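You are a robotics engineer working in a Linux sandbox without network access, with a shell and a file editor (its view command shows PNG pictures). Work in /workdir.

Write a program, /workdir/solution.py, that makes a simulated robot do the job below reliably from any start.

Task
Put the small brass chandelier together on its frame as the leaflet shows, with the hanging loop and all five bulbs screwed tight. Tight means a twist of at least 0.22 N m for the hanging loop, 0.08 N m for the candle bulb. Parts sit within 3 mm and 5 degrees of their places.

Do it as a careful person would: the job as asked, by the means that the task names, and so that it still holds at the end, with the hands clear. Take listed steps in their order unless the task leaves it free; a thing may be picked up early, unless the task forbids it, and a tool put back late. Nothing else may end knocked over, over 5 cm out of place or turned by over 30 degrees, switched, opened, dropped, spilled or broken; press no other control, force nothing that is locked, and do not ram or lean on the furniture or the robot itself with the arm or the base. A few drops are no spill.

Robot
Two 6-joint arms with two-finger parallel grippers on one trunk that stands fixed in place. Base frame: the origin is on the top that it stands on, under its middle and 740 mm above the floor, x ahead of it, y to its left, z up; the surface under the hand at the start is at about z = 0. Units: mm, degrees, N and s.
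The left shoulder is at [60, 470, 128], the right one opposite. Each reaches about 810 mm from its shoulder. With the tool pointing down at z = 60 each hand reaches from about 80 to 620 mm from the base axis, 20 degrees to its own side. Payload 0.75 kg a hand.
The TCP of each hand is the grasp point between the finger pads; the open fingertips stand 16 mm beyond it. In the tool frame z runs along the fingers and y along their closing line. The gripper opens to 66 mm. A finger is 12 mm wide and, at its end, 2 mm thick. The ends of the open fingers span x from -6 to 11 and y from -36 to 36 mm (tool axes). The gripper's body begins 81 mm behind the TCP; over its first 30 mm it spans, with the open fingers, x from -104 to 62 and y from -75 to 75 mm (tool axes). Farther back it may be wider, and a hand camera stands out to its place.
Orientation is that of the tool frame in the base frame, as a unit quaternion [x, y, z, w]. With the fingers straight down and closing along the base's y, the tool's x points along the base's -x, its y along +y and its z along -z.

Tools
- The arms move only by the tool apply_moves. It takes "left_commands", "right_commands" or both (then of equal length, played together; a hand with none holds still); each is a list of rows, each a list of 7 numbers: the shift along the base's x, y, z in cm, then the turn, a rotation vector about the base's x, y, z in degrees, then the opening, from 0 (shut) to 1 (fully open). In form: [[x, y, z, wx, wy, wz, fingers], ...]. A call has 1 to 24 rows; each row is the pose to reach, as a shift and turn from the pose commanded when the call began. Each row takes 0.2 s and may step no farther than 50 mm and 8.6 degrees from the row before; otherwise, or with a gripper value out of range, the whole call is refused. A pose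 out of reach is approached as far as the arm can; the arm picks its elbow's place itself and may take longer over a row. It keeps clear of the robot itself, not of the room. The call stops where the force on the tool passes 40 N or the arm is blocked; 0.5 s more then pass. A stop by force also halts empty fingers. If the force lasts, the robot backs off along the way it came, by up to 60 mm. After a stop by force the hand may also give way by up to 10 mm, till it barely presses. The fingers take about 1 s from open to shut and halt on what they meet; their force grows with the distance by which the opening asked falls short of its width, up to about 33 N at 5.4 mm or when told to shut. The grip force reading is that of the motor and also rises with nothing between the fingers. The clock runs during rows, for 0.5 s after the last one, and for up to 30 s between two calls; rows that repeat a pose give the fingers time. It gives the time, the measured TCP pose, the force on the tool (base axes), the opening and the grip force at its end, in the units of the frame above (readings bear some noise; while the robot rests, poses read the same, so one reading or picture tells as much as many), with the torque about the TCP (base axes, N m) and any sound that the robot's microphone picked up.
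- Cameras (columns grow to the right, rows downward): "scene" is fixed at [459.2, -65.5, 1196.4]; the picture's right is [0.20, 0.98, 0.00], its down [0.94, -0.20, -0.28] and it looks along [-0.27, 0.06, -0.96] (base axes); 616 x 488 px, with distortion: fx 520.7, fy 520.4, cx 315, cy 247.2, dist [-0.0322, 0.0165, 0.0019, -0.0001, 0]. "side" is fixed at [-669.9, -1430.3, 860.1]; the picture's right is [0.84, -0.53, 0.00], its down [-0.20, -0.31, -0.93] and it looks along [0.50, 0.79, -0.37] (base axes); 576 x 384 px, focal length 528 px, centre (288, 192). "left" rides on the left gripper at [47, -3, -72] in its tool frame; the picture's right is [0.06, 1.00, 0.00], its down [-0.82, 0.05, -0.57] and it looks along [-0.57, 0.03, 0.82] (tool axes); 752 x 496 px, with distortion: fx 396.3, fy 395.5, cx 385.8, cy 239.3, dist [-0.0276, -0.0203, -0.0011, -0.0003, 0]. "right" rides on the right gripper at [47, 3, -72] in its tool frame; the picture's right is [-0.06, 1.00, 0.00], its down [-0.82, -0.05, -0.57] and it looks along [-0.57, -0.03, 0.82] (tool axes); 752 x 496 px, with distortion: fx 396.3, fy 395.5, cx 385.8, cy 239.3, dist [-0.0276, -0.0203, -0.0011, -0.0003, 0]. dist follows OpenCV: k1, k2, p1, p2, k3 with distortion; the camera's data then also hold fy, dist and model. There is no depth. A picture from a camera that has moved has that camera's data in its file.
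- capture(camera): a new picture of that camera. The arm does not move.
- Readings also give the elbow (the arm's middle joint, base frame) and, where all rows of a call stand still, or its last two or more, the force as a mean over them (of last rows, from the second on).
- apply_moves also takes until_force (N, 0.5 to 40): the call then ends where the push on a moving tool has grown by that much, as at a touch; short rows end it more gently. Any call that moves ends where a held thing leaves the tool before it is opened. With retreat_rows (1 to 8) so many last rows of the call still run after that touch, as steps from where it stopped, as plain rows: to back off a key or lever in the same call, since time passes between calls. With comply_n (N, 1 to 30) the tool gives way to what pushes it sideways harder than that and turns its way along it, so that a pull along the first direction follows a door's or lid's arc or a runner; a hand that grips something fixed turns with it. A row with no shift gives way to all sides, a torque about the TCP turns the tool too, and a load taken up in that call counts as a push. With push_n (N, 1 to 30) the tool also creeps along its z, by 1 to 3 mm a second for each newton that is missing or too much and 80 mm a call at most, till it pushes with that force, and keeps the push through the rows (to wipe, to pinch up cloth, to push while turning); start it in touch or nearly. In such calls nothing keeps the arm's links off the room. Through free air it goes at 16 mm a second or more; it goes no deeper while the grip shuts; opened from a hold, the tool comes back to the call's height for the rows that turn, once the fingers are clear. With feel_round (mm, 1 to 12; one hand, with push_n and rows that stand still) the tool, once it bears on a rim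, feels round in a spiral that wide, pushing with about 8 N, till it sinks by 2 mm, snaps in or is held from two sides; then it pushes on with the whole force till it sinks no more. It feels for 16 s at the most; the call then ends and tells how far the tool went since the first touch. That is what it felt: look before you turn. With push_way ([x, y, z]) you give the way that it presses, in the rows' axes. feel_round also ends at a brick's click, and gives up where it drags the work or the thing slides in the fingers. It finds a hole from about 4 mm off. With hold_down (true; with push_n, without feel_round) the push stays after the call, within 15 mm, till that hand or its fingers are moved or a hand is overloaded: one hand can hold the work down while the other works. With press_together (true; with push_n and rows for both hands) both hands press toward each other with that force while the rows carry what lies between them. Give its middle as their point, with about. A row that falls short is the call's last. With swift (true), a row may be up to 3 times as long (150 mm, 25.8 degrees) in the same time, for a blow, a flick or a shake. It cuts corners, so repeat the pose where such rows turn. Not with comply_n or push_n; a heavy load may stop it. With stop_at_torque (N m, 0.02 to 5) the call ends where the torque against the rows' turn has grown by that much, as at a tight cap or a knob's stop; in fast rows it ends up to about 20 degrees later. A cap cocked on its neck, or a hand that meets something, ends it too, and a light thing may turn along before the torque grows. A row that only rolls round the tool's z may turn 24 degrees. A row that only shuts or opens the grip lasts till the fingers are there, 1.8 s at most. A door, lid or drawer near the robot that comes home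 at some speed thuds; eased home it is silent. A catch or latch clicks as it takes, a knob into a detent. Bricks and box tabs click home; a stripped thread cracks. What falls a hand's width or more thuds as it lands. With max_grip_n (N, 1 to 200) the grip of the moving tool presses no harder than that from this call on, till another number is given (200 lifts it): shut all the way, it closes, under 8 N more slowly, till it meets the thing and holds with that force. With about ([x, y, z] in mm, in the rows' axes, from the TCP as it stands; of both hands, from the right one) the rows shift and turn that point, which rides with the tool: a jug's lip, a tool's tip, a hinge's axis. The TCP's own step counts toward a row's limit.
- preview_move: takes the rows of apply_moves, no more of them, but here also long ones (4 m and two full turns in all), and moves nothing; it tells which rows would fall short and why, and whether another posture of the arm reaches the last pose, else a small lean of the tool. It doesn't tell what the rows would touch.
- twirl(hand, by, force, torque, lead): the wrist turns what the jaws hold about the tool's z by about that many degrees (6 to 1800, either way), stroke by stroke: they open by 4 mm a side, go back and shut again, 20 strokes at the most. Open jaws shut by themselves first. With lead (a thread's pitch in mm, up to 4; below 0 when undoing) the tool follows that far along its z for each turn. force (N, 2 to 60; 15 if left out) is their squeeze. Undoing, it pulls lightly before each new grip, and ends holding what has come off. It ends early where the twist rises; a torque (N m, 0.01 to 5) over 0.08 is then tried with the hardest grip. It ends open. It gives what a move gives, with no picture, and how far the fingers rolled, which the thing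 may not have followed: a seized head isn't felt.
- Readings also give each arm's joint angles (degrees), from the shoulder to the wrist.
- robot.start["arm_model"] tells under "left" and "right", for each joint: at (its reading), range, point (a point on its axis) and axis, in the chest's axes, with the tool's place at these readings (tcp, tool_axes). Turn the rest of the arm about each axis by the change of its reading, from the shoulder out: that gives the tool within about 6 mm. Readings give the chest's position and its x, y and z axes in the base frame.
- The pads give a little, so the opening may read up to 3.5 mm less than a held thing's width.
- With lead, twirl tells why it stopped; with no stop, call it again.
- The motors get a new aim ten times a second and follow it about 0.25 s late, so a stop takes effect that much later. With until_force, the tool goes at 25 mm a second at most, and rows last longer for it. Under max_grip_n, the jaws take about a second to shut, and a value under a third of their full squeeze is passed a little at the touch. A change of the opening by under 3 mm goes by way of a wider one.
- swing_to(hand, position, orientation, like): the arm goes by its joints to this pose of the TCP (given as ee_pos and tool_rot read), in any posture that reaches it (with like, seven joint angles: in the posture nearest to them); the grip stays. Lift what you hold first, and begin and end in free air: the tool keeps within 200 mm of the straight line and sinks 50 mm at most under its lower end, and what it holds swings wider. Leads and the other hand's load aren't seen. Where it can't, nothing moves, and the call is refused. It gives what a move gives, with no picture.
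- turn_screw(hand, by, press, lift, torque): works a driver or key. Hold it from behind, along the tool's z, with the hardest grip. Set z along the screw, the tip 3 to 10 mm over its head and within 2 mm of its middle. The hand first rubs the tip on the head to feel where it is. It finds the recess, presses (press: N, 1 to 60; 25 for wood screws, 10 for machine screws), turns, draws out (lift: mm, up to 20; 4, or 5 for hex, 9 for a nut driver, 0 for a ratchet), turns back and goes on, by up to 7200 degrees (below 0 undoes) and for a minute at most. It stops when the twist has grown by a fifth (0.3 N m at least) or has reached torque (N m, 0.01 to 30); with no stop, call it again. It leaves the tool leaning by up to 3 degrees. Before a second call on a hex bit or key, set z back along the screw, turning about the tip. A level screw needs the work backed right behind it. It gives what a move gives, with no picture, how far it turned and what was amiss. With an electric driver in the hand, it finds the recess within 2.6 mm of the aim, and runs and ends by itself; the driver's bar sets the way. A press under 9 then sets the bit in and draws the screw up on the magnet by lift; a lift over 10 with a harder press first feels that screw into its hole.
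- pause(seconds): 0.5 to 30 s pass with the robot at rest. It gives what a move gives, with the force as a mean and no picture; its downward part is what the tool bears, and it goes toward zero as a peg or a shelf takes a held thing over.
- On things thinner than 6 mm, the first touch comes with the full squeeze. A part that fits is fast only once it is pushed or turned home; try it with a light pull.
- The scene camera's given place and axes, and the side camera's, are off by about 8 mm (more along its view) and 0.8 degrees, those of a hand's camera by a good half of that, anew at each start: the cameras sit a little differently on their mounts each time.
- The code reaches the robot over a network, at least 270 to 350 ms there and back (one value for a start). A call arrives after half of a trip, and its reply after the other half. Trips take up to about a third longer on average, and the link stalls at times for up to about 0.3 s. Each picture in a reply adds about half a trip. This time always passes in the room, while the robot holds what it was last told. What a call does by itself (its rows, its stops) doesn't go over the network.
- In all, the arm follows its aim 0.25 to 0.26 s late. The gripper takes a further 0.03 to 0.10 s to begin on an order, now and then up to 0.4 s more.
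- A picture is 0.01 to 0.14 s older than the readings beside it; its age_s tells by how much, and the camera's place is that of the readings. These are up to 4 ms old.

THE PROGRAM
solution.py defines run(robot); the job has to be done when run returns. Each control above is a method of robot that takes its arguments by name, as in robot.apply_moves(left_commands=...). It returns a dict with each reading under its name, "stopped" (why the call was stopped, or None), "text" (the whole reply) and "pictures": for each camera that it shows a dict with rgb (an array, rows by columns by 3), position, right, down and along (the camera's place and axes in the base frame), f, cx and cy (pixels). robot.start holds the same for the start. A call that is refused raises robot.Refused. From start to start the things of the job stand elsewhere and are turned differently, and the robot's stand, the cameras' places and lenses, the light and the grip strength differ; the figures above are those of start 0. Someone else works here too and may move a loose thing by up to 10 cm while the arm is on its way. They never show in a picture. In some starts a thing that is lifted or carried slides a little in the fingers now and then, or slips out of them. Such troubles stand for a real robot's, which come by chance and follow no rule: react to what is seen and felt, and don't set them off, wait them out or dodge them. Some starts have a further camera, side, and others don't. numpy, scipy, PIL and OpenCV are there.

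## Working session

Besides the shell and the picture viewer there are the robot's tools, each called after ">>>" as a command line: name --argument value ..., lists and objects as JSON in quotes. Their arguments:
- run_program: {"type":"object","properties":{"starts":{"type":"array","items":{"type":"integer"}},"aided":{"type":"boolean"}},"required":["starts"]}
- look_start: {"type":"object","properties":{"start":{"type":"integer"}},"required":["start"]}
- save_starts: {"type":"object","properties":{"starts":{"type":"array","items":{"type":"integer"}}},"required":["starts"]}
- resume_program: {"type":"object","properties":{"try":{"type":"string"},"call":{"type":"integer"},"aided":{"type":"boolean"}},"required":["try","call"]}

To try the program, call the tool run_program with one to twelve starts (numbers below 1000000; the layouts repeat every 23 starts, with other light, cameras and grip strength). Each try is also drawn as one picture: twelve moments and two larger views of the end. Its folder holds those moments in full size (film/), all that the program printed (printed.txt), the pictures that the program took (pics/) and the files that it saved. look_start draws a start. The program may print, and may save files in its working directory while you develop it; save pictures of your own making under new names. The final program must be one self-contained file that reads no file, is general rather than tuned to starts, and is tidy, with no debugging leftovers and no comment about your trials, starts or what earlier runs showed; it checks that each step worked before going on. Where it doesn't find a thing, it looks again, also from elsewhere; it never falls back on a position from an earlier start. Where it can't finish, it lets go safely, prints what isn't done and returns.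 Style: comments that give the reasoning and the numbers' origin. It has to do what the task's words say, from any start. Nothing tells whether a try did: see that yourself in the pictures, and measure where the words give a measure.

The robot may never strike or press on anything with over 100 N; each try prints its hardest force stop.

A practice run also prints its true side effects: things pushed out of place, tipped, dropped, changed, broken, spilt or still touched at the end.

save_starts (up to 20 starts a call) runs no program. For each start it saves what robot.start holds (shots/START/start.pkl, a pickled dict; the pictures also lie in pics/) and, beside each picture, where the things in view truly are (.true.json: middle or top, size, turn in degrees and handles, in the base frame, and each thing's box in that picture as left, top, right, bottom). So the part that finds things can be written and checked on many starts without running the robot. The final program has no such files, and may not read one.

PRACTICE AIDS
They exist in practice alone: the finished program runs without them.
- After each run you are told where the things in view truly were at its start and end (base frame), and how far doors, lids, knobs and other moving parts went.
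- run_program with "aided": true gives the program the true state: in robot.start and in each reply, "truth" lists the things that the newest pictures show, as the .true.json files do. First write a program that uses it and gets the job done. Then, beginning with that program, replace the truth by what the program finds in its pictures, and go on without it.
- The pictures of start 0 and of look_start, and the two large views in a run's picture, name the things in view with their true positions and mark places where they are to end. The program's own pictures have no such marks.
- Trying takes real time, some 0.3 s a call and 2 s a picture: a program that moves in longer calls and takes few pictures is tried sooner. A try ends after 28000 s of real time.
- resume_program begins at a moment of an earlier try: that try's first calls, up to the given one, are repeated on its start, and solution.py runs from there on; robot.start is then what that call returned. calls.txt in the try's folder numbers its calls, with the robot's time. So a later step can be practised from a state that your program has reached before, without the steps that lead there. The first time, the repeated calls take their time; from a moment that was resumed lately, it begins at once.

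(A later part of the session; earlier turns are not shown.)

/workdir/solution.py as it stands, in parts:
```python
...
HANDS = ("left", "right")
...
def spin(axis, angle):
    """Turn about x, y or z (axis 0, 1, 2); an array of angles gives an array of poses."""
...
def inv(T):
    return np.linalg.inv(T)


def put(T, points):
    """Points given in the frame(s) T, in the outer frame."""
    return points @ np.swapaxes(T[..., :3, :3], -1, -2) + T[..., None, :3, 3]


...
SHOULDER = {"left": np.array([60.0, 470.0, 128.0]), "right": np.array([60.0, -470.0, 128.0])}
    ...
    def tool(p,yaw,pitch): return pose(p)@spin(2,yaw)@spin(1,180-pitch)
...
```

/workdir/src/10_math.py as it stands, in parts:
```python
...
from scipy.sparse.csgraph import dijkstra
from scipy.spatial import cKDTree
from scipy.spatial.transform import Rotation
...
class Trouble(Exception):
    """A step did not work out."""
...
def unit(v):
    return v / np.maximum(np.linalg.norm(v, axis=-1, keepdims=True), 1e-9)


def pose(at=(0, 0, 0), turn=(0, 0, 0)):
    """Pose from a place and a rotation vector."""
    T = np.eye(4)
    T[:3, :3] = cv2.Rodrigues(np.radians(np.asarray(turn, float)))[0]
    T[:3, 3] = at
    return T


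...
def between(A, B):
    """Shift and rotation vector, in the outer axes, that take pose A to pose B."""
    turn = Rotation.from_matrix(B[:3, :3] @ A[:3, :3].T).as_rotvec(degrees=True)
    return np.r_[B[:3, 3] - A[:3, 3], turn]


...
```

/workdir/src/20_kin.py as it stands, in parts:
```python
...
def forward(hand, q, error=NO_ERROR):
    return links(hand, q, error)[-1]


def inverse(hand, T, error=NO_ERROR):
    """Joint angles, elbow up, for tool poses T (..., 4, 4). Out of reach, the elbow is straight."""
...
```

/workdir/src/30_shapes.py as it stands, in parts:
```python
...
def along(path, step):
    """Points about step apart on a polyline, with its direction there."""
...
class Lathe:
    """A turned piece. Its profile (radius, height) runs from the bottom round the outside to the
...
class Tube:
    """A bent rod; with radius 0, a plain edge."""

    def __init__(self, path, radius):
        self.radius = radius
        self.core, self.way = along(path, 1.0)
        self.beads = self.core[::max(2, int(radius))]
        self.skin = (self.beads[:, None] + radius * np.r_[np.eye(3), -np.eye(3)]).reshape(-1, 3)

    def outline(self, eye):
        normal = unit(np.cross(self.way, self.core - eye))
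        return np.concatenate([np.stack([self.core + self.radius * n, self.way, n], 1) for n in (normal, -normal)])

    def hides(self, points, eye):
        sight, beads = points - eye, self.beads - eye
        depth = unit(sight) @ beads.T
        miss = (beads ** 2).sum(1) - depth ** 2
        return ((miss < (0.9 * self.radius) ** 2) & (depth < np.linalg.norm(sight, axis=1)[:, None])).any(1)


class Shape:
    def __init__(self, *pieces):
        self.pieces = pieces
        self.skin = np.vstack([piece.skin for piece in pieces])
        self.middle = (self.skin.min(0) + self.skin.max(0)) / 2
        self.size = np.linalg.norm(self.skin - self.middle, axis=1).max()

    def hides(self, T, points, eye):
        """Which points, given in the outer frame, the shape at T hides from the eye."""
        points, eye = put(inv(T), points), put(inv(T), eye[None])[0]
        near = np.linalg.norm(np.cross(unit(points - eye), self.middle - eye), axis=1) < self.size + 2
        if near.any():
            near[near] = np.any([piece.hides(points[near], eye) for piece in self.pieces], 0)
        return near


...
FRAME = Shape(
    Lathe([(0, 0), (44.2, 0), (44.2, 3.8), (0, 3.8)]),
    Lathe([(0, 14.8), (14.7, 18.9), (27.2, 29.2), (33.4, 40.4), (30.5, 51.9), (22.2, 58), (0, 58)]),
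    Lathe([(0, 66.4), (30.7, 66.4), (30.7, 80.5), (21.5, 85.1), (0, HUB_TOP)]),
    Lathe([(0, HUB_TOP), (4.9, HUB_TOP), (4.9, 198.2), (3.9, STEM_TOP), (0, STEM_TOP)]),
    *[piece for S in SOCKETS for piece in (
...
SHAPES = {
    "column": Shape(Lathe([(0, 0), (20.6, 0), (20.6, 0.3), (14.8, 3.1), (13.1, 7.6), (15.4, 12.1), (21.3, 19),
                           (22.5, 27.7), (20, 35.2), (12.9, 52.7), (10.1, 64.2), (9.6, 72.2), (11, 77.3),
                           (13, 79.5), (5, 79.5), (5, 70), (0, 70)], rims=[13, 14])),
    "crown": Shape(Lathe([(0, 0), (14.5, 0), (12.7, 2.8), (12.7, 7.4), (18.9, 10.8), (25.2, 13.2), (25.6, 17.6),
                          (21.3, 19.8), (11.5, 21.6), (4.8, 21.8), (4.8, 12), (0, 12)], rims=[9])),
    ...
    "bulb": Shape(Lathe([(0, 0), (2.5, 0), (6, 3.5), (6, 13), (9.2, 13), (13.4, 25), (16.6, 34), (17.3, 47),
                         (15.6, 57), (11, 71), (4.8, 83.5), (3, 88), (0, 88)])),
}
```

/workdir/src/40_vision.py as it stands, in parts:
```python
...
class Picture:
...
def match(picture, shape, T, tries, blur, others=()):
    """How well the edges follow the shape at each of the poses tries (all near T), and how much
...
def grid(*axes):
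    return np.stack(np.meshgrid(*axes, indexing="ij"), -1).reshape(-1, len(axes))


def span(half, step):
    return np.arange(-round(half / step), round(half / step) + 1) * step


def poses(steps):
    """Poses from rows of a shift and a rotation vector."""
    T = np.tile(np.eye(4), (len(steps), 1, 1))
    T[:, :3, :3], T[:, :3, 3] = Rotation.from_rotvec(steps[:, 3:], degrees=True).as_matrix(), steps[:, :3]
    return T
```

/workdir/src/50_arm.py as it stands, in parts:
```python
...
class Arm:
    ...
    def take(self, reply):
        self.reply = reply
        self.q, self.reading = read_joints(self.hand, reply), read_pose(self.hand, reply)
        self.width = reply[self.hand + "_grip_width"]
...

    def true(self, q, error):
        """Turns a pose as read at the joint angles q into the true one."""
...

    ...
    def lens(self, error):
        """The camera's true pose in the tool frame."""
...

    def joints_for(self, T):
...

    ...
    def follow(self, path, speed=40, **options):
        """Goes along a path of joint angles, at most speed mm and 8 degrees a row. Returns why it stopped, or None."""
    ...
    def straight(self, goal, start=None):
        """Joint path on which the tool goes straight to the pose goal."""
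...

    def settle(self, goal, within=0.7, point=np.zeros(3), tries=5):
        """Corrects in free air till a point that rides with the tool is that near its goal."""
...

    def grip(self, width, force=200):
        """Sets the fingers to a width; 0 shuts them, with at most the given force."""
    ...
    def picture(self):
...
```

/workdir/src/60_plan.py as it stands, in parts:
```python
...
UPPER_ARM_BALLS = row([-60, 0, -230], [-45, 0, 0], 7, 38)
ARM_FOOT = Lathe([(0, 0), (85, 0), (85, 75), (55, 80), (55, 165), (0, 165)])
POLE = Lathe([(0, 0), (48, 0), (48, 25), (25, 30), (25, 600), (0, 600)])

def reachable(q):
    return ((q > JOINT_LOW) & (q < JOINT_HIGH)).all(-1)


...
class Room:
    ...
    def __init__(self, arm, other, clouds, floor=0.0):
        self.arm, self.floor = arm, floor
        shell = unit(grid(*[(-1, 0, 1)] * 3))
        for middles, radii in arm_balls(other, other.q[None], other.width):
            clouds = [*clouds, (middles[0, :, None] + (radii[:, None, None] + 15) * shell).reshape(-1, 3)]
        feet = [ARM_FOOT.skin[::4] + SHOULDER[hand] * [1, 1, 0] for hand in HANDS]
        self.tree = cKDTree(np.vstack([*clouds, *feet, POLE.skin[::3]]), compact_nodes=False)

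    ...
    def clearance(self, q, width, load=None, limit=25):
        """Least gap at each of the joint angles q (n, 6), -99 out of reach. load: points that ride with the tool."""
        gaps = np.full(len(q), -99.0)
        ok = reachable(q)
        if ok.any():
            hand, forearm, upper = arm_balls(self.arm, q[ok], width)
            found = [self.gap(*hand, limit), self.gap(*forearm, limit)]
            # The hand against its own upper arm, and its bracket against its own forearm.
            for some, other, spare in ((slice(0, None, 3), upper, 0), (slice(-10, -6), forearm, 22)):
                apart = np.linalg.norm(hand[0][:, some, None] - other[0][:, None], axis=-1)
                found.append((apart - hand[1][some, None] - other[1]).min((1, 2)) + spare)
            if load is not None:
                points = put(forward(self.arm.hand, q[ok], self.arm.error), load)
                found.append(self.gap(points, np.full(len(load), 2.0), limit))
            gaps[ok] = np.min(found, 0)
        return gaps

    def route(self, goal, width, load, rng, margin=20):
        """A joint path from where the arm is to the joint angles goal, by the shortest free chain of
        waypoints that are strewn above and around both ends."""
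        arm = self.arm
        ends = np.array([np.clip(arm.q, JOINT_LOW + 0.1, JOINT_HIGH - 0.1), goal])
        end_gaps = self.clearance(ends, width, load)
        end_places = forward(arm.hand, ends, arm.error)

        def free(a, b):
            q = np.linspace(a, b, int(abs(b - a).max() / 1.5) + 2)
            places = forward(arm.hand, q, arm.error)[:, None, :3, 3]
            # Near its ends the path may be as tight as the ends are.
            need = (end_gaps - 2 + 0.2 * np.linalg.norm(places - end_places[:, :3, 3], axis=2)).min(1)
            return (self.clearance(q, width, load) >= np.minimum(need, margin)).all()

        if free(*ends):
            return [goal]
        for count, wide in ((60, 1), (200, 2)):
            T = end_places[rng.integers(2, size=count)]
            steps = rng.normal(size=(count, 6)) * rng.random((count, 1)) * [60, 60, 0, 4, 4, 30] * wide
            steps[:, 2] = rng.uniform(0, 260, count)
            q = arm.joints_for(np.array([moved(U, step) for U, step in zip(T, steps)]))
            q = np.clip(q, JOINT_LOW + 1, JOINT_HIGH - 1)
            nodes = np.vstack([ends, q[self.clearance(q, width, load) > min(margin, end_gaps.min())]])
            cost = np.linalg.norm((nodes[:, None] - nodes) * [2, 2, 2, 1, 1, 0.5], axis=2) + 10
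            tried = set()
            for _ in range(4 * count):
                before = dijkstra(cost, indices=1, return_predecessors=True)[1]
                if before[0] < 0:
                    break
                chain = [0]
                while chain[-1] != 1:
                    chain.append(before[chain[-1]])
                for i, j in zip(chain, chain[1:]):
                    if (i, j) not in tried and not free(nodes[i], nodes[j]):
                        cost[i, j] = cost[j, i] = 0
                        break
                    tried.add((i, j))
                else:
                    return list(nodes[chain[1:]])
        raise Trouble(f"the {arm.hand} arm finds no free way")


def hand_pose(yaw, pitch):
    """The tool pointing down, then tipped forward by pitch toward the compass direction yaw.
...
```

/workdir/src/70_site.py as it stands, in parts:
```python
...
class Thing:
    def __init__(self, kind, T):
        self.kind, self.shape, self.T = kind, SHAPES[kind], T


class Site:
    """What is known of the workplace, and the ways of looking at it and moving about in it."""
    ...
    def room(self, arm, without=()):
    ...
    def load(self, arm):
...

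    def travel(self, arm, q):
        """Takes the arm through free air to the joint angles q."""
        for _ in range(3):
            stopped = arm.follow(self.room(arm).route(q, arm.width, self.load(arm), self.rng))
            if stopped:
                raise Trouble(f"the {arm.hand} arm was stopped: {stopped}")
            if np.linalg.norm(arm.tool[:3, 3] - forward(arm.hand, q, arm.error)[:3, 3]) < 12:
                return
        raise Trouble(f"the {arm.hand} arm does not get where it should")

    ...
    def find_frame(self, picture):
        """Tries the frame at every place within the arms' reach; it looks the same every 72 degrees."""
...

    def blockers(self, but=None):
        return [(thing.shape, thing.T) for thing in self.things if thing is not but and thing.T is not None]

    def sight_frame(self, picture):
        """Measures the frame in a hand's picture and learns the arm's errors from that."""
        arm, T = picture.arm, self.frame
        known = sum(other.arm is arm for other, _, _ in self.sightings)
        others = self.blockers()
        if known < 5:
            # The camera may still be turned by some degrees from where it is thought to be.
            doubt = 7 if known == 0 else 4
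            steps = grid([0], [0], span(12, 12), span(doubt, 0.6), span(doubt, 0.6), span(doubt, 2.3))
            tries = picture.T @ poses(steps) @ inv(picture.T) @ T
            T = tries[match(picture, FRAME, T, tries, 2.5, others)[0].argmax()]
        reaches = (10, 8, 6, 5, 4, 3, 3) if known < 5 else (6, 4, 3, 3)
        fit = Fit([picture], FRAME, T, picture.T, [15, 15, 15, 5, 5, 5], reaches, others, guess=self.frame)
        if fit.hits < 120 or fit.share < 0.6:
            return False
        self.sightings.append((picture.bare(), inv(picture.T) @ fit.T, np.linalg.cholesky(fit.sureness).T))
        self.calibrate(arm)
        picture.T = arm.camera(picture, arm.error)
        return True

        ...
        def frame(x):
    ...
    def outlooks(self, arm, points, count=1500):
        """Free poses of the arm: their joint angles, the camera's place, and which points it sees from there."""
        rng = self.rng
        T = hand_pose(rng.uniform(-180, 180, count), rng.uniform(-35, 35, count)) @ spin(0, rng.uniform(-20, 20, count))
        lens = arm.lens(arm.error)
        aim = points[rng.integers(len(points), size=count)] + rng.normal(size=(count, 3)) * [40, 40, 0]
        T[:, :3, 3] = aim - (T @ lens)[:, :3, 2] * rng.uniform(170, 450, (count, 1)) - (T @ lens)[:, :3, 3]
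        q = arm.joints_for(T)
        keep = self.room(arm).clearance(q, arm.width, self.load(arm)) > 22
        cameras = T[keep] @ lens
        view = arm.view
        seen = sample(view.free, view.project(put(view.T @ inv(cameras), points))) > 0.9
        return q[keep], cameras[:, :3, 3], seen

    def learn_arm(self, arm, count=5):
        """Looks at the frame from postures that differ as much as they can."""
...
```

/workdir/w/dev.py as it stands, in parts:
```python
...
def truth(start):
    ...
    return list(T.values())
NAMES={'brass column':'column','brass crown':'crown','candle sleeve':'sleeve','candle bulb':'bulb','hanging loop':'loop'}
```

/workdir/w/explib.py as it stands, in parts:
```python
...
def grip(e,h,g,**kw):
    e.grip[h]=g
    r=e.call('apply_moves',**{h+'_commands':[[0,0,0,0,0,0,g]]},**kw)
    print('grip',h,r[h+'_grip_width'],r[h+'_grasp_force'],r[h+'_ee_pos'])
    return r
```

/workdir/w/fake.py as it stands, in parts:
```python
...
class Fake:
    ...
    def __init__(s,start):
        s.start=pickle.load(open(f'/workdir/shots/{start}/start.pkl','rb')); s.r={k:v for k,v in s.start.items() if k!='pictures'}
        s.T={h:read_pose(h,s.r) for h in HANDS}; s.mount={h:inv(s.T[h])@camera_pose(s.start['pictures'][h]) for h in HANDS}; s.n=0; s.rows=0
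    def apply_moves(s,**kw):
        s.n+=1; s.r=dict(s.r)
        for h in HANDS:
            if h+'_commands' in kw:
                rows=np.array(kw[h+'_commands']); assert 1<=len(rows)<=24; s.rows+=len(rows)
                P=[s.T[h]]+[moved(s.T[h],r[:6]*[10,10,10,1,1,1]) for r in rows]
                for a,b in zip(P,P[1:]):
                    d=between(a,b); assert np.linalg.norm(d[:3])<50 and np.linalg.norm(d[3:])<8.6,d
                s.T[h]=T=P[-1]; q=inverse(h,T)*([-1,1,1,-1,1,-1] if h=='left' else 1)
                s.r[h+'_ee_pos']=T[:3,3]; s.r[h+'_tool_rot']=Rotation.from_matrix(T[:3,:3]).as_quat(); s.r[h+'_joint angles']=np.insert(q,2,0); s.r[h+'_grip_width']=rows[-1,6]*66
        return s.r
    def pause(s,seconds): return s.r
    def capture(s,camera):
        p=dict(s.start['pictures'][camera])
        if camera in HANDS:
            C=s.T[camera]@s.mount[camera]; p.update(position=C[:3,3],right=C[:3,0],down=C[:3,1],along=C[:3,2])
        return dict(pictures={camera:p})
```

View /workdir/w/a.png

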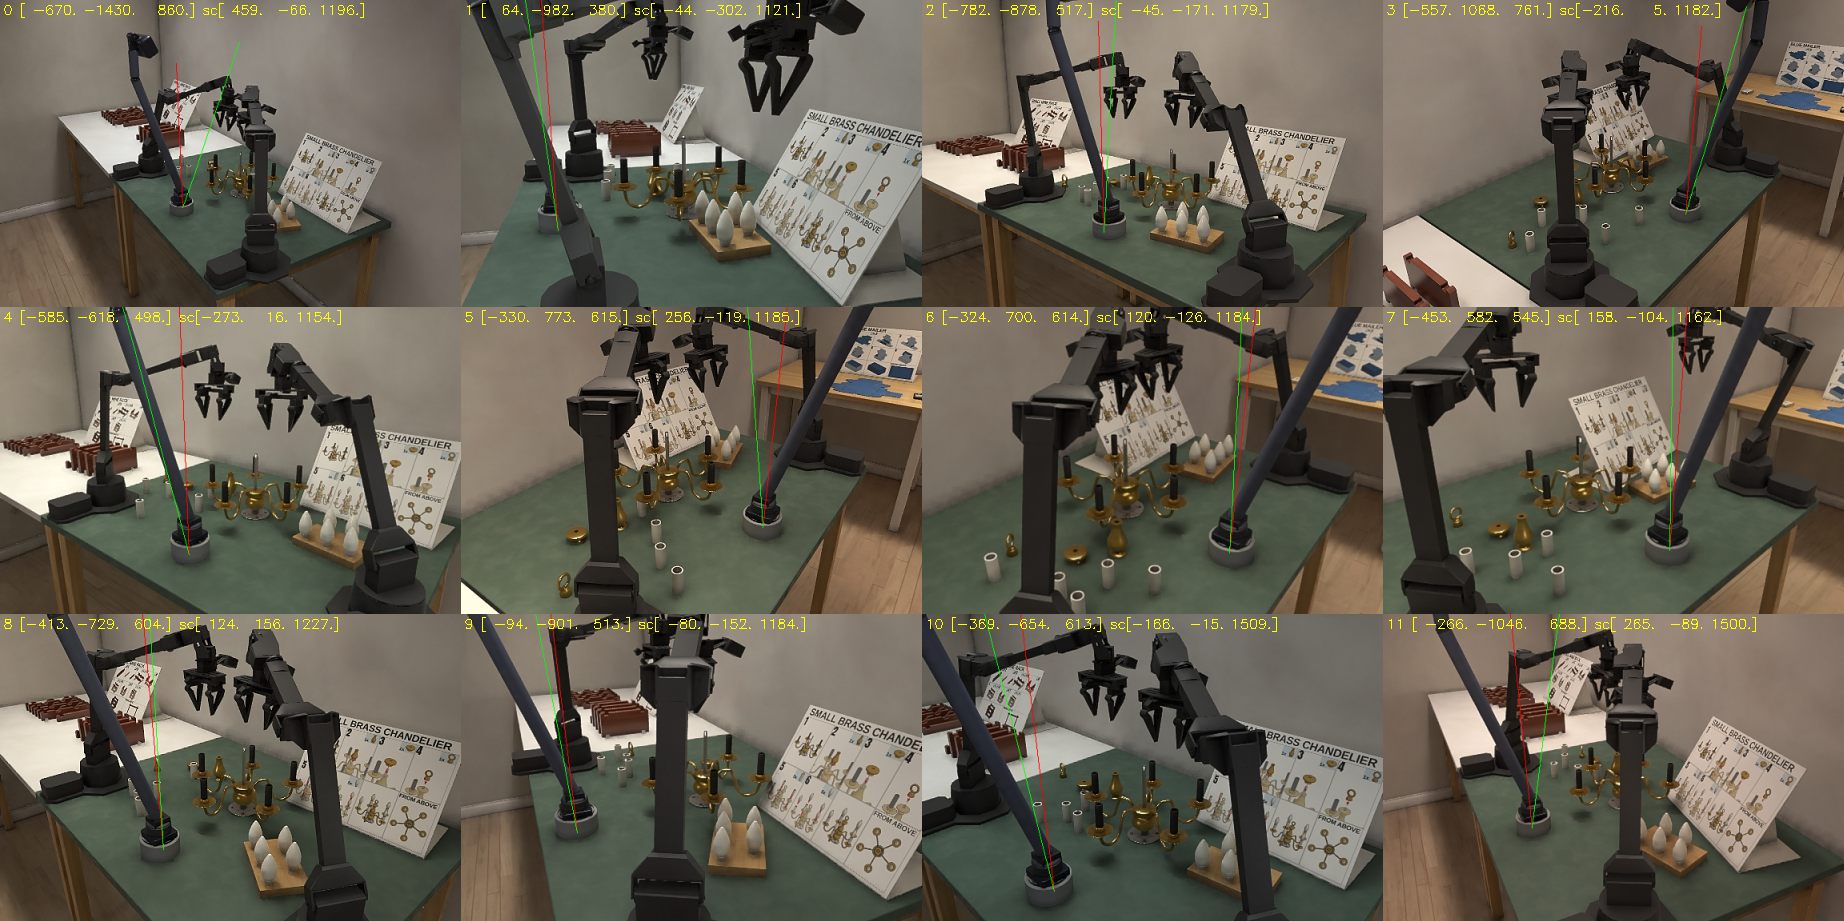

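```bash
cd /workdir; python3 - <<'E'
s=open('/workdir/src/30_shapes.py').read()
s=s.replace('''    """A bent rod; with radius 0, a plain edge."""''','''    """A bent rod."""''')
s=s.replace('''class Shape:''','''class Block:
    """A convex solid, of which the edges along the given paths of corners show."""

    def __init__(self, corners, *paths):
        corners = np.array(corners, float)
        hull = ConvexHull(corners)
        self.planes = hull.equations
        self.core, self.way = np.concatenate([along(corners[list(path)], 1.0) for path in paths], axis=1)
        self.out = unit(self.core - corners.mean(0))
        self.skin = np.vstack([along([p, q], 5.0)[0] for a, b, c in corners[hull.simplices]
                               for p, q in np.linspace([a, a + 0.1], [b, c], int(np.linalg.norm([b - a, c - a]) / 6))])

    def outline(self, eye):
        return np.stack([self.core, self.way, self.out], 1)

    def hides(self, points, eye):
        start, end = (v @ self.planes[:, :3].T + self.planes[:, 3] for v in (points, eye))
        cut = start / (start - end + 1e-9)
        return np.where(start > end, cut, 0).max(1).clip(0) < np.where(start < end, cut, 1).min(1).clip(None, 1)


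class Shape:''')
s=s.replace('''(3, 88), (0, 88)])),
''','''(3, 88), (0, 88)])),
    # An A3 sheet that leans back on a stand, and the board in which the bulbs stand.
    "leaflet": Shape(Block([(-210, -96, 2), (210, -96, 2), (210, 38, 265), (-210, 38, 265), (-210, 96, 0),
                            (210, 96, 0)], (0, 1, 2, 3, 0))),
    "holder": Shape(Block([(x, y, z) for z in (0, 22) for x, y in ((-90, -57.5), (90, -57.5), (90, 57.5), (-90, 57.5))],
                          (0, 1, 2, 3, 0), (4, 5, 6, 7, 4))),
''')
open('/workdir/src/30_shapes.py','w').write(s)
s=open('/workdir/src/10_math.py').read()
s=s.replace("import cKDTree","import ConvexHull, cKDTree")
open('/workdir/src/10_math.py','w').write(s)
s=open('/workdir/src/60_plan.py').read()
a=s.index('ARM_FOOT ='); b=s.index('def reachable')
s=s[:a]+'''# The robot's own fixed parts: the foot of an arm, and the mast, which leans away from the work.
ARM_FOOT = Lathe([(0, 0), (105, 0), (105, 8), (70, 10), (70, 80), (55, 85), (55, 165), (0, 165)])
MAST = Lathe([(0, 0), (54, 0), (54, 50), (42, 55), (35, 120), (10, 200), (10, 600), (0, 600)])


'''+s[b:]
s=s.replace('POLE.skin','MAST.skin')
open('/workdir/src/60_plan.py','w').write(s)
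s=open('/workdir/src/70_site.py').read()
s=s.replace('''    def blockers(self''','''    def find_leaflet(self, pictures):
        """Tries the leaflet all over the table, turned more or less to the robot."""
        shape, found = SHAPES["leaflet"], []
        tile = poses(grid(span(100, 10), span(100, 10), [0], [0], [0], [0]))
        for x, y, yaw in grid([350, 550], span(400, 200), span(50, 2.5) - 90):
            T = pose([x, y, 0], [0, 0, yaw])
            score = sum(match(picture, shape, T, tile @ T, 3.5)[0] for picture in pictures)
            found.append((score.max(), tile[score.argmax()] @ T))
        fits = [Fit(pictures, shape, T, T, [20, 20, 0.1, 0.1, 0.1, 4], (8, 6, 4))
                for _, T in sorted(found, key=lambda pair: -pair[0])[:1]]
        print(np.sort([f[0] for f in found])[::-1][:40:8], fits[0].share)
        return fits[0].T

    def blockers(self''')
open('/workdir/src/70_site.py','w').write(s)
E
cat > w/t.py <<'E'
from fake import *
print(len(SHAPES['leaflet'].skin),len(FRAME.skin))
for st in range(int(sys.argv[1]),23,2):
    r=Fake(st); s=Site(r); t0=time.time(); sc=Picture(r.start['pictures']['scene'])
    s.frame=s.first_frame=s.find_frame(sc); t1=time.time()
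    P=[sc]+([Picture(r.start['pictures']['side'])] if len(sys.argv)>2 and 'side' in r.start['pictures'] else [])
    T=s.find_leaflet(P); t=[t for t in truth(st) if t['name']=='leaflet'][0]
    print(st,between(np.eye(4),s.frame)[[0,1,5]],'leaf',between(pose([*t['centre'][:2],0],[0,0,t['yaw']]),T)[[0,1,5]],round(t1-t0,1),round(time.time()-t1,1),flush=True)
E
export OMP_NUM_THREADS=1 OPENBLAS_NUM_THREADS=1; python3 w/t.py 0 > w/o1.txt 2>&1 & python3 w/t.py 1 > w/o2.txt 2>&1; wait; cat w/o1.txt w/o2.txt | paste - -
```

```text
22620 12840	[0.27 0.16 0.16 0.15 0.14] 0.875
0 [298.01  20.87  -0.09] leaf [-1.    9.77  0.09] 5.2 3.1	[0.31 0.2  0.16 0.16 0.14] 0.4789915966386555
2 [310.78  26.99  -0.18] leaf [23.98 10.68 -0.58] 5.1 2.4	[0.18 0.17 0.15 0.13 0.12] 0.2937062937062937
4 [283.35   7.16   0.1 ] leaf [-223.61  104.72   -5.42] 4.7 2.7	[0.26 0.21 0.16 0.14 0.13] 0.7479674796747967
6 [305.11  21.21   0.03] leaf [6.42 9.8  0.66] 4.9 2.1	[0.25 0.18 0.16 0.15 0.14] 0.35454545454545455
8 [291.87   0.4    0.06] leaf [ 1.24 -9.07  1.15] 5.2 2.5	[0.29 0.17 0.15 0.14 0.13] 0.44537815126050423
10 [299.21  -7.33   0.11] leaf [ 11.68 -18.56  -3.45] 5.2 2.7	[0.19 0.15 0.15 0.14 0.13] 0.6136363636363636
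12 [364.72   4.71   0.28] leaf [ 33.88 -15.53   0.67] 5.9 2.6	[0.31 0.18 0.15 0.14 0.13] 0.5555555555555556
14 [303.53  13.7    0.28] leaf [24.24  5.23 -0.21] 5.7 2.7	[0.26 0.15 0.13 0.12 0.11] 0.6966292134831461
16 [288.02  -4.89  -0.44] leaf [-13.7  -15.01   0.39] 4.9 2.5	[0.21 0.14 0.13 0.12 0.12] 0.33076923076923076
18 [300.19 -11.8    0.16] leaf [ 16.14 -21.68  -1.35] 4.4 2.6	[0.28 0.17 0.15 0.14 0.13] 0.3709677419354839
20 [287.86  22.99   0.65] leaf [ 2.66 10.77 -1.53] 5.2 3.0	[0.24 0.16 0.14 0.13 0.12] 0.7951807228915663
22 [299.55  -3.97   0.02] leaf [  0.42 -14.13   0.04] 5.0 2.7	22620 12840
[0.23 0.18 0.16 0.15 0.14] 0.4339622641509434	1 [311.98   8.26  -0.57] leaf [17.24 -5.83 -3.28] 4.7 2.5
[0.16 0.13 0.12 0.12 0.11] 0.4140625	3 [306.     4.39   0.28] leaf [-0.05 -8.39  4.27] 4.4 2.9
[0.3  0.21 0.17 0.15 0.14] 0.8	5 [301.77  -9.73  -0.56] leaf [ -2.53 -24.97  -0.86] 5.1 2.0
[0.33 0.26 0.23 0.18 0.15] 0.39090909090909093	7 [301.43   3.97  -0.08] leaf [16.43 -8.43  0.74] 4.6 2.4
[0.27 0.22 0.16 0.14 0.13] 0.4576271186440678	9 [336.66  -4.42  -0.36] leaf [ -2.93 -13.65  -0.34] 4.4 2.4
[0.31 0.18 0.16 0.15 0.15] 0.782608695652174	11 [299.07   8.6   -0.14] leaf [-0.36 -2.4  -0.86] 5.3 2.7
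[0.3  0.17 0.16 0.15 0.14] 0.4789915966386555	13 [290.65  -8.38   0.02] leaf [  8.84 -25.27  -0.91] 4.3 2.1
[0.36 0.23 0.19 0.17 0.16] 0.6186440677966102	15 [307.63   4.37   0.16] leaf [23.36 -3.56  0.02] 4.8 2.6
[0.24 0.15 0.13 0.13 0.12] 0.6	17 [303.91  10.75  -0.09] leaf [ 4.12 -7.07 -0.85] 5.7 2.9
[0.18 0.14 0.13 0.12 0.11] 0.46853146853146854	19 [290.97  10.13  -0.13] leaf [-13.36   2.34   3.9 ] 5.0 2.7
[0.26 0.22 0.17 0.14 0.13] 0.4636363636363636	21 [300.33  13.05  -0.86] leaf [ 9.41 -3.72 -3.45] 5.1 2.7
```

```bash
cd /workdir; python3 - <<'E'
s=open('/workdir/src/70_site.py').read()
s=s.replace('''        self.kind, self.shape, self.T = kind, SHAPES[kind], T
''','''        self.kind, self.shape, self.T = kind, SHAPES[kind], T
        self.in_hand = None
''')
s=s.replace('''        keep = self.room(arm).clearance(q, arm.width, self.load(arm)) > 22
''','''        keep = (self.room(arm).clearance(q, arm.width, self.load(arm), 45) > self.margin(arm)) & (T[:, 0, 3] < 560)
''')
s=s.replace('''self.load(arm), self.rng))''','''self.load(arm), self.rng, self.margin(arm)))''')
s=s.replace('''    def travel(self''','''    def margin(self, arm):
        """The gap kept in free moves; wide while the arm's errors are little known."""
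        return 20 if sum(picture.arm is arm for picture, _, _ in self.sightings) > 2 else 35

    def travel(self''')
s=s.replace('''        others = self.blockers()
''','''        others = self.blockers()
''')
s=s.replace('''        return [(thing.shape, thing.T) for thing in self.things if thing is not but and thing.T is not None]
''','''        for arm in self.arms:
            if arm.held:
                arm.held.T = arm.tool @ arm.held.in_hand
        return [(thing.shape, thing.T) for thing in self.things if thing is not but]
''')
open('/workdir/src/70_site.py','w').write(s)
s=open('/workdir/src/60_plan.py').read()
s=s.replace("self.clearance(q, width, load) >= np.minimum(need, margin)","self.clearance(q, width, load, margin) >= np.minimum(need, margin)")
s=s.replace("end_gaps = self.clearance(ends, width, load)","end_gaps = self.clearance(ends, width, load, margin + 2)")
s=s.replace("q[self.clearance(q, width, load) > min(margin, end_gaps.min())]","q[self.clearance(q, width, load, margin) >= min(margin, end_gaps.min())]")
open('/workdir/src/60_plan.py','w').write(s)
E
cat > w/xlib.py <<'E'

import pickle
np.set_printoptions(precision=1,suppress=True,linewidth=220)
NAMES={'brass column':'column','brass crown':'crown','candle sleeve':'sleeve','candle bulb':'bulb','hanging loop':'loop','leaflet':'leaflet','bulb holder':'holder'}
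PAD=np.array([1,0,6.])
GRASP={'column':(28,45),'crown':(15.5,51),'sleeve':(40,24),'bulb':(44,35),'loop':(34.5,7)}
class Spy:
    """counts calls, keeps the newest truth"""
    def __init__(s,robot): s.r=robot; s.start=robot.start; s.Refused=robot.Refused; s.n=0; s.truth=robot.start.get('truth')
    def __getattr__(s,name):
        def f(**kw):
            s.n+=1; r=getattr(s.r,name)(**kw)
            if r.get('truth'): s.truth=r['truth']
            if r.get('stopped'): print('  STOP',s.n,r['stopped'])
            for l in r['text'].split('\n'):
                if not l.startswith(('time','left_','right_','chest','left joints','right joints')) and name!='capture': print('  TEXT',s.n,l[:300])
            return r
        return f
def true_things(T):
    return [Thing(NAMES[t['name']],pose([*t['centre'][:2],t['foot_top_z'][0]],[0,0,t['yaw']])) for t in T]
def setup(robot,T,fx=300):
    s=Site(Spy(robot)); s.frame=s.first_frame=pose([fx,10,0]); s.frame_fixed=True; s.things=true_things(T); s.floor=0
    return s
def calib(s):
    s.floor=110
    for a in s.arms: s.sight_frame(a.view)
    for a in s.arms:
        P=s.learn_arm(a,6); print(a.hand,[p.sighted for p in P],a.error.round(2).tolist()); park(s,a)
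    s.floor=0
def park(s,a):
    sg=1 if a.hand=='left' else -1
    s.travel(a,a.joints_for(pose([200,sg*330,290])@hand_pose(-sg*45,25)))
def dump(s,name):
    pickle.dump(dict(err=[a.error for a in s.arms],things=[(t.kind,t.T,t.in_hand) for t in s.things],n=s.robot.n),open(name+'.pkl','wb')); print('MARK',name,s.robot.n)
def tilt(T): return np.degrees(np.r_[T[0,2],T[1,2]])
def tr(s,thing):
    c=put(thing.T,np.array([[0,0,thing.shape.middle[2]]]))[0]; L=[t for t in s.robot.truth or [] if NAMES[t['name']]==thing.kind]
    if L:
        t=min(L,key=lambda t:np.linalg.norm(t['centre']-c)); print('   est',c,tilt(thing.T),'truth',t['centre'],t['tilt'],t['yaw'],t['foot_top_z'])
def xpick(s,a,thing,pitch,force=200,height=None,yaws=None,width=None):
    h,w=GRASP[thing.kind]; h=height or h; w=width or w; op=min(66,w+24); room=s.room(a,[thing]); best=[]
    for yaw in (np.arange(-180,180,10) if yaws is None else yaws):
        G=pose(thing.T[:3,3]+[0,0,h])@hand_pose(yaw,pitch)@pose(-PAD); pre=pose([0,0,15])@G@pose([0,0,-55]); up=pose([0,0,50])@G
        q=a.joints_for(np.array([G,pre,up])); c=room.clearance(q,op).min(); best.append((min(c,12)-.02*abs(q[0,3])-.01*abs(q[0,5]),c,yaw,G,pre,up))
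    _,c,yaw,G,pre,up=max(best,key=lambda b:b[0]); print('pick',thing.kind,'yaw',yaw,'gap',c)
    s.travel(a,a.joints_for(pre)); a.grip(op); p=a.picture()
    f=Fit([p],thing.shape,thing.T,thing.T,[3,3,.3,.2,.2,5],(12,8,6,4,3,3),s.blockers(thing)); print(' refit',between(thing.T,f.T),f.seen,f.share)
    G=pose(f.T[:3,3]-thing.T[:3,3])@G; thing.T=f.T
    a.follow(a.straight(G),speed=15); a.settle(G,1.0,PAD); print(' at',between(G,a.tool))
    a.grip(0,force); a.take(s.robot.pause(seconds=.5)); print(' width',a.width,a.reply[a.hand+'_grasp_force'],a.force)
    thing.in_hand=inv(a.tool)@thing.T; a.held=thing
    a.follow(a.straight(pose([0,0,50])@a.tool),speed=15); a.take(s.robot.pause(seconds=1)); print(' lifted',a.width,a.force)
    inhand(s,a)
def inhand(s,a,p=None):
    p=p or a.picture(); t=a.held; tool=p.T@inv(a.lens(a.error)); T0=tool@t.in_hand; pv=tool@pose(PAD)
    st=grid(span(3,1.5),span(1.5,1.5),span(4,2),span(4,4),span(12,3),[0]); tries=pv@poses(st)@inv(pv)@T0
    sc=match(p,t.shape,T0,tries,2.5)[0]; T=tries[sc.argmax()]
    f=Fit([p],t.shape,T,pv,[3,1.5,3,3,6,3],(10,8,6,4,3,3),guess=T0)
    print(' inhand',s.robot.n,between(np.eye(4),inv(pv)@f.T@inv(T0)@pv),f.seen,round(f.share,2),'sd',np.sqrt(np.diag(inv(f.sureness))))
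    t.in_hand=inv(tool)@f.T; t.T=f.T; tr(s,t)
def over(a,T,yaw):
    """tool pose that puts the held thing upright at T with the hand heading yaw"""
    H=inv(a.held.in_hand); k=H[:3,2]-H[:3,0]*.3
    return pose(T[:3,3])@spin(2,yaw-np.degrees(np.arctan2(k[1],k[0])))@H
def heading(a,T): d=T[:3,3]-SHOULDER[a.hand]; return np.degrees(np.arctan2(d[1],d[0]))
def foot(a): return a.tool@a.held.in_hand
def say(a,T,tag=''):
    F=foot(a); print('  ',tag,a.robot.n,'foot',F[:3,3]-T[:3,3],'tilt',tilt(F),'F',a.force,'M',(a.moment*100).round(0),'w',a.width)
def hover(s,a,T,yaw=None,up=12):
    yaw=heading(a,T) if yaw is None else yaw
    s.travel(a,a.joints_for(over(a,pose([0,0,up+15])@T,yaw))); p=s.look(a); print(' sighted',p.sighted); inhand(s,a,p)
    G=over(a,pose([0,0,up])@T,yaw); a.follow(a.straight(G),speed=10); a.settle(G,.6,a.held.in_hand[:3,3]); say(a,T,'hover'); return yaw
def watch(s,b,T,dist=170,yaw=None):
    """the other hand looks at T from the side"""
    yaw=heading(b,T) if yaw is None else yaw; room=s.room(b)
    for d in (dist,dist+40,dist+80,dist+140):
      for pitch in (30,20,10):
        H=hand_pose(yaw,pitch); C=H@b.lens(b.error); way=unit(C[:3,2]-.3*C[:3,1]); G=pose(T[:3,3]-d*way-C[:3,3])@H
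        if room.clearance(b.joints_for(G)[None],66)[0]>20: s.travel(b,b.joints_for(G)); return
    print('no watch pose')
def lower(s,a,T,yaw,zs,fmax=7):
    f0=a.force[2]
    for z in zs:
        a.follow([a.joints_for(over(a,pose([0,0,z])@T,yaw))],speed=8); say(a,T,f'z{z}')
        if a.force[2]-f0>fmax or foot(a)[2,3]-T[2,3]-z>3: return False
    return True
def leave(s,a,T):
    t=a.held; a.grip(min(66,a.width+20)); t.T=T; a.held=None; a.follow(a.straight(pose([0,0,25])@a.tool@pose([0,0,-50])),speed=15); a.grip(66); a.picture(); tr(s,t)
E
cat > w/x2.py <<'E'
def run(robot):
    s=setup(robot,TRUTH); calib(s); dump(s,'calib')
    L,R=s.arms; get=lambda k:[t for t in s.things if t.kind==k]
    stem=s.frame@pose([0,0,STEM_TOP])
    t=get('column')[0]; xpick(s,L,t,45); watch(s,R,stem,230); yaw=hover(s,L,stem); R.picture(); dump(s,'colhover')
    ok=lower(s,L,stem,yaw,[8,5,2,0,-2,-4,-7,-10,-20,-40,-60,-80,-100,-108,-112,-114,-116,-118]); R.picture()
    if foot(L)[2,3]>100: return
    leave(s,L,s.frame@pose([0,0,HUB_TOP]))
    t=get('crown')[0]; xpick(s,L,t,35); yaw=hover(s,L,stem); R.picture(); dump(s,'crownhover')
    ok=lower(s,L,stem,yaw,[8,5,2,0,-2,-4,-7,-10,-20,-28,-32,-34,-36,-38]); R.picture()
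    if foot(L)[2,3]>175: return
    leave(s,L,s.frame@pose([0,0,HUB_TOP+79.5])); R.picture(); dump(s,'crownon')
E
cat > w/mk.py <<'E'
import sys,glob,json
sys.path.insert(0,'/workdir/w')
src=''.join(open(f).read() for f in sorted(glob.glob('/workdir/src/[0-7]*.py')))
T={}
for f in glob.glob(f'/workdir/shots/{int(sys.argv[2])%23}/pics/*.true.json'):
    for x in json.load(open(f))['things']: x.pop('box',0); T[(x['name'],tuple(x['centre']))]=x
open('/workdir/solution.py','w').write(src+open('/workdir/w/xlib.py').read()+f'TRUTH={list(T.values())!r}\n'+open(sys.argv[1]).read())
E
python3 w/mk.py w/x2.py 14; cat > w/t.py <<'E'
from fake import *
import importlib.util
sp=importlib.util.spec_from_file_location('sol','/workdir/solution.py'); m=importlib.util.module_from_spec(sp); sp.loader.exec_module(m)
def look(s,arm):
    p=arm.picture(); p.sighted=True; return p
m.Site.look=look; m.Site.margin=lambda s,a:20
class F0:
    def __init__(s,p,shape,T,*a,guess=None,**k): s.T=T if guess is None else guess; s.seen=s.hits=s.share=0; s.sureness=np.eye(6)
m.Fit=F0
r=Fake(int(sys.argv[1])); r.r['text']='time'; os.chdir('/tmp'); o=r.capture; r.capture=lambda camera:dict(o(camera),text='')
t0=time.time(); m.run(r); print(r.n,r.rows,time.time()-t0)
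E
export OMP_NUM_THREADS=1 OPENBLAS_NUM_THREADS=1; python3 w/t.py 14 | grep -v '  z'
```

```text
Traceback (most recent call last):
  File "/workdir/w/t.py", line 11, in <module>
    t0=time.time(); m.run(r); print(r.n,r.rows,time.time()-t0)
                    ~~~~~^^^
  File "/workdir/solution.py", line 945, in run
    s=setup(robot,TRUTH); calib(s); dump(s,'calib')
                          ~~~~~^^^
  File "/workdir/solution.py", line 882, in calib
    P=s.learn_arm(a,6); print(a.hand,[p.sighted for p in P],a.error.round(2).tolist()); park(s,a)
  File "/workdir/solution.py", line 849, in learn_arm
    self.travel(arm, used[-1])
    ~~~~~~~~~~~^^^^^^^^^^^^^^^
  File "/workdir/solution.py", line 736, in travel
    stopped = arm.follow(self.room(arm).route(q, arm.width, self.load(arm), self.rng, self.margin(arm)))
                         ~~~~~~~~~~~~~~~~~~~~^^^^^^^^^^^^^^^^^^^^^^^^^^^^^^^^^^^^^^^^^^^^^^^^^^^^^^^^^^
  File "/workdir/solution.py", line 687, in route
    raise Trouble(f"the {arm.hand} arm finds no free way")
sol.Trouble: the left arm finds no free way
```

```bash
cd /workdir; cat > w/t2.py <<'E'
from fake import *
for st in range(23):
    r=Fake(st); s=Site(r); s.frame=s.first_frame=pose([300,10,0]); s.floor=110
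    print(st,[ (a.q.round(0).tolist(),s.room(a).clearance(a.q[None],66,None,60).round(0)[0].item()) for a in s.arms])
E
python3 w/t2.py
```

```text
0 [([-60.0, 19.0, 48.0, -0.0, 113.0, -60.0], 30.0), ([60.0, 14.0, 57.0, 0.0, 110.0, 60.0], 30.0)]
1 [([-49.0, -4.0, 71.0, -0.0, 113.0, -49.0], 60.0), ([0.0, -19.0, 91.0, 0.0, 109.0, -0.0], 60.0)]
2 [([-49.0, -5.0, 80.0, -0.0, 105.0, -49.0], 60.0), ([62.0, 36.0, 19.0, 0.0, 126.0, 61.0], -99.0)]
3 [([-49.0, 0.0, 74.0, -0.0, 106.0, -49.0], 60.0), ([61.0, 23.0, 42.0, 0.0, 116.0, 60.0], 58.0)]
4 [([-50.0, 6.0, 68.0, -0.0, 107.0, -50.0], 60.0), ([61.0, 26.0, 38.0, 0.0, 117.0, 61.0], 57.0)]
5 [([-60.0, 11.0, 55.0, -0.0, 115.0, -60.0], 58.0), ([60.0, 10.0, 62.0, 0.0, 109.0, 60.0], 60.0)]
6 [([-60.0, 18.0, 50.0, -0.0, 113.0, -60.0], 8.0), ([61.0, 21.0, 46.0, 0.0, 114.0, 60.0], 8.0)]
7 [([-49.0, 2.0, 67.0, -0.0, 112.0, -49.0], 60.0), ([-0.0, -19.0, 91.0, -0.0, 109.0, -0.0], 60.0)]
8 [([-60.0, 10.0, 62.0, -0.0, 109.0, -59.0], 19.0), ([61.0, 28.0, 33.0, 0.0, 119.0, 61.0], 19.0)]
9 [([-49.0, -0.0, 75.0, -0.0, 106.0, -49.0], 60.0), ([60.0, 19.0, 48.0, 0.0, 113.0, 60.0], 59.0)]
10 [([-50.0, 9.0, 64.0, -0.0, 108.0, -50.0], 60.0), ([61.0, 23.0, 43.0, -0.0, 115.0, 60.0], 58.0)]
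11 [([-50.0, 10.0, 62.0, -0.0, 109.0, -50.0], 60.0), ([60.0, 11.0, 60.0, 0.0, 109.0, 60.0], 60.0)]
12 [([-60.0, 18.0, 51.0, 0.0, 112.0, -60.0], 33.0), ([60.0, 14.0, 56.0, -0.0, 110.0, 60.0], 33.0)]
13 [([-50.0, 5.0, 68.0, -0.0, 107.0, -50.0], 60.0), ([60.0, 16.0, 53.0, 0.0, 112.0, 60.0], 60.0)]
14 [([-50.0, 9.0, 64.0, -0.0, 108.0, -50.0], 60.0), ([61.0, 26.0, 38.0, 0.0, 117.0, 61.0], 57.0)]
15 [([-49.0, -2.0, 77.0, -0.0, 106.0, -49.0], 60.0), ([0.0, -2.0, 78.0, -0.0, 105.0, 0.0], 60.0)]
16 [([-49.0, 4.0, 64.0, -0.0, 113.0, -49.0], 60.0), ([61.0, 31.0, 28.0, 0.0, 121.0, 61.0], 55.0)]
17 [([-60.0, 9.0, 64.0, -0.0, 108.0, -59.0], 16.0), ([61.0, 32.0, 28.0, 0.0, 121.0, 61.0], 16.0)]
18 [([-50.0, 6.0, 61.0, -0.0, 113.0, -50.0], 60.0), ([60.0, 20.0, 47.0, 0.0, 114.0, 60.0], 58.0)]
19 [([-60.0, 9.0, 64.0, -0.0, 108.0, -59.0], 37.0), ([61.0, 23.0, 42.0, 0.0, 116.0, 60.0], 37.0)]
20 [([-49.0, -3.0, 78.0, -0.0, 106.0, -49.0], 60.0), ([61.0, 24.0, 40.0, 0.0, 116.0, 60.0], 57.0)]
21 [([-50.0, 4.0, 70.0, -0.0, 107.0, -49.0], 60.0), ([61.0, 29.0, 33.0, 0.0, 119.0, 61.0], 56.0)]
22 [([-50.0, 6.0, 68.0, 0.0, 107.0, -50.0], 60.0), ([61.0, 32.0, 28.0, 0.0, 121.0, 61.0], 55.0)]
```

```bash
cd /workdir; python3 - <<'E'
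s=open('/workdir/src/60_plan.py').read()
s=s.replace("""                found.append((apart - hand[1][some, None] - other[1]).min((1, 2)) + spare)""","""                found.append(5 * ((apart - hand[1][some, None] - other[1]).min((1, 2)) + spare))""")
s=s.replace("""            # The hand against its own upper arm, and its bracket against its own forearm.
""","""            # The hand against its own upper arm, and its bracket against its own forearm. The arm
            # knows itself well, so a fifth of the usual gap will do.
""")
s=s.replace('''        raise Trouble(f"the {arm.hand} arm finds no free way")''','''        print(ends, end_gaps, len(nodes), margin)
        raise Trouble(f"the {arm.hand} arm finds no free way")''')
open('/workdir/src/60_plan.py','w').write(s)
s=open('/workdir/w/xlib.py').read()
s=s.replace('''    for a in s.arms: s.sight_frame(a.view)
''','''    for a in s.arms: s.sight_frame(a.view)
    for a in s.arms: park(s,a)
''').replace("[200,sg*330,290]","[200,sg*330,330]")
open('/workdir/w/xlib.py','w').write(s)
E
python3 w/mk.py w/x2.py 14; export OMP_NUM_THREADS=1 OPENBLAS_NUM_THREADS=1; python3 w/t.py 14 | grep -v '  z'
```

```text
[[-122.2   36.8   47.2   32.3  105.2 -102.2]
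 [ -31.7   42.8   37.2  -25.7  106.1  102.7]] [22. 22.] 150 20Traceback (most recent call last):
  File "/workdir/w/t.py", line 11, in <module>
    t0=time.time(); m.run(r); print(r.n,r.rows,time.time()-t0)
                    ~~~~~^^^
  File "/workdir/solution.py", line 948, in run
    s=setup(robot,TRUTH); calib(s); dump(s,'calib')
                          ~~~~~^^^
  File "/workdir/solution.py", line 885, in calib
    P=s.learn_arm(a,6); print(a.hand,[p.sighted for p in P],a.error.round(2).tolist()); park(s,a)
  File "/workdir/solution.py", line 851, in learn_arm
    self.travel(arm, used[-1])
    ~~~~~~~~~~~^^^^^^^^^^^^^^^
  File "/workdir/solution.py", line 738, in travel
    stopped = arm.follow(self.room(arm).route(q, arm.width, self.load(arm), self.rng, self.margin(arm)))
                         ~~~~~~~~~~~~~~~~~~~~^^^^^^^^^^^^^^^^^^^^^^^^^^^^^^^^^^^^^^^^^^^^^^^^^^^^^^^^^^
  File "/workdir/solution.py", line 689, in route
    raise Trouble(f"the {arm.hand} arm finds no free way")
sol.Trouble: the left arm finds no free way
```

```bash
cd /workdir; python3 - <<'E'
s=open('/workdir/src/60_plan.py').read()
s=s.replace("""            steps[:, 2] = rng.uniform(0, 260, count)
""","""            steps[:, :2] += (SHOULDER[arm.hand] - T[:, :3, 3])[:, :2] * 0.6 * rng.random((count, 1)) ** 2
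            steps[:, 2] = rng.uniform(0, 260, count)
""")
s=s.replace("waypoints that are strewn above and around both ends.","waypoints that are strewn above both ends and toward the shoulder.")
s=s.replace("for count, wide in ((60, 1), (200, 2)):","for count, wide, margin in ((60, 1, margin), (150, 2, margin), (250, 2, margin / 2)):")
s=s.replace("        print(ends, end_gaps, len(nodes), margin)\n","")
s=s.replace("def free(a, b):","def free(a, b, margin):").replace("if free(*ends):","if free(*ends, margin):").replace("not free(nodes[i], nodes[j]):","not free(nodes[i], nodes[j], margin):")
open('/workdir/src/60_plan.py','w').write(s)
s=open('/workdir/src/70_site.py').read()
s=s.replace("& (T[:, 0, 3] < 560)","& (abs(T[:, 0, 3] - 330) < 230)")
open('/workdir/src/70_site.py','w').write(s)
E
python3 w/mk.py w/x2.py 14; export OMP_NUM_THREADS=1 OPENBLAS_NUM_THREADS=1; python3 w/t.py 14 | grep -v '  z'
```

```text
left [True, True, True, True, True, True] [0.0, 0.0, 0.0, 0.0, 0.0, 0.0, 0.0, 0.0, 0.0, 0.0, 0.0, 0.0, 0.0, 0.0, 0.0, 0.0, 0.0]
right [True, True, True, True, True, True] [0.0, 0.0, 0.0, 0.0, 0.0, 0.0, 0.0, 0.0, 0.0, 0.0, 0.0, 0.0, 0.0, 0.0, 0.0, 0.0, 0.0]
MARK calib 30
pick column yaw 110 gap 12.130178463886558
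 refit [0. 0. 0. 0. 0. 0.] 0 0
 at [ 1.2  0.4 -3.2  0.8  0.3  0. ]
 width 0.0 0.0 [ 0.5 -0.4  0.4]
 lifted 0.0 [ 0.5 -0.4  0.4]
 inhand 44 [ 0. -0.  0. -0.  0.  0.] 0 0 sd [1. 1. 1. 1. 1. 1.]Traceback (most recent call last):
  File "/workdir/w/t.py", line 11, in <module>
    t0=time.time(); m.run(r); print(r.n,r.rows,time.time()-t0)
                    ~~~~~^^^
  File "/workdir/solution.py", line 951, in run
    t=get('column')[0]; xpick(s,L,t,45); watch(s,R,stem,230); yaw=hover(s,L,stem); R.picture(); dump(s,'colhover')
                                                                  ~~~~~^^^^^^^^^^
  File "/workdir/solution.py", line 928, in hover
    s.travel(a,a.joints_for(over(a,pose([0,0,up+15])@T,yaw))); p=s.look(a); print(' sighted',p.sighted); inhand(s,a,p)
    ~~~~~~~~^^^^^^^^^^^^^^^^^^^^^^^^^^^^^^^^^^^^^^^^^^^^^^^^^
  File "/workdir/solution.py", line 743, in travel
    raise Trouble(f"the {arm.hand} arm does not get where it should")
sol.Trouble: the left arm does not get where it should
```

```bash
cd /workdir; python3 - <<'E'
s=open('/workdir/w/fake.py').read()
s=s.replace("s.n=0; s.rows=0","s.n=0; s.rows=0; s.q={h:inverse(h,s.T[h]) for h in HANDS}; s.r['text']='time'")
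s=s.replace("""                s.T[h]=T=P[-1]; q=inverse(h,T)*(""","""                for U in P: a=inverse(h,U); s.q[h]=np.clip(s.q[h],a-PLAY*1.1,a+PLAY*1.1)
                s.T[h]=P[-1]; T=forward(h,s.q[h]); q=s.q[h]*(""")
s=s.replace("C=s.T[camera]@","C=forward(camera,s.q[camera])@").replace("dict(pictures={camera:p})","dict(pictures={camera:p},text='')")
open('/workdir/w/fake.py','w').write(s)
E
export OMP_NUM_THREADS=1 OPENBLAS_NUM_THREADS=1; python3 w/t.py 14 | grep -v '  z' | tail -22
```

```text
pick column yaw 110 gap 12.130178463886558
 refit [0. 0. 0. 0. 0. 0.] 0 0
 at [ 0.1  0.  -0.3  0.1  0.   0. ]
 width 0.0 0.0 [ 0.5 -0.4  0.4]
 lifted 0.0 [ 0.5 -0.4  0.4]
 inhand 39 [ 0.  0. -0. -0.  0. -0.] 0 0 sd [1. 1. 1. 1. 1. 1.]
 sighted True
 inhand 43 [-0.  0.  0.  0.  0.  0.] 0 0 sd [1. 1. 1. 1. 1. 1.]
   hover 44 foot [-0.1 -0.1 12. ] tilt [0. 0.] F [ 0.5 -0.4  0.4] M [-3.  3.  5.] w 0.0
MARK colhover 45
pick crown yaw -180 gap 4.078901463932803
 refit [0. 0. 0. 0. 0. 0.] 0 0
 at [ 0.4  0.5  0.3  0.1 -0.  -0. ]
 width 0.0 0.0 [ 0.5 -0.4  0.4]
 lifted 0.0 [ 0.5 -0.4  0.4]
 inhand 77 [ 0.  0.  0.  0. -0.  0.] 0 0 sd [1. 1. 1. 1. 1. 1.]
 sighted True
 inhand 79 [ 0. -0.  0. -0.  0. -0.] 0 0 sd [1. 1. 1. 1. 1. 1.]
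   hover 81 foot [-0. -0. 12.] tilt [ 0. -0.] F [ 0.5 -0.4  0.4] M [-3.  3.  5.] w 0.0
MARK crownhover 82
MARK crownon 102
73 445 4.660229921340942
```

```bash
cd /workdir; sed -i 's/min(c,12)-.02\*abs(q\[0,3\])-.01\*abs(q\[0,5\])/min(c,8)-.03*abs((yaw-heading(a,G)+180)%360-180)/' w/xlib.py; python3 w/mk.py w/x2.py 14; export OMP_NUM_THREADS=1 OPENBLAS_NUM_THREADS=1; python3 w/t.py 14 | grep pick
```

```text
pick column yaw -50 gap 16.807611844574865
pick crown yaw 0 gap 4.078901463932651
```

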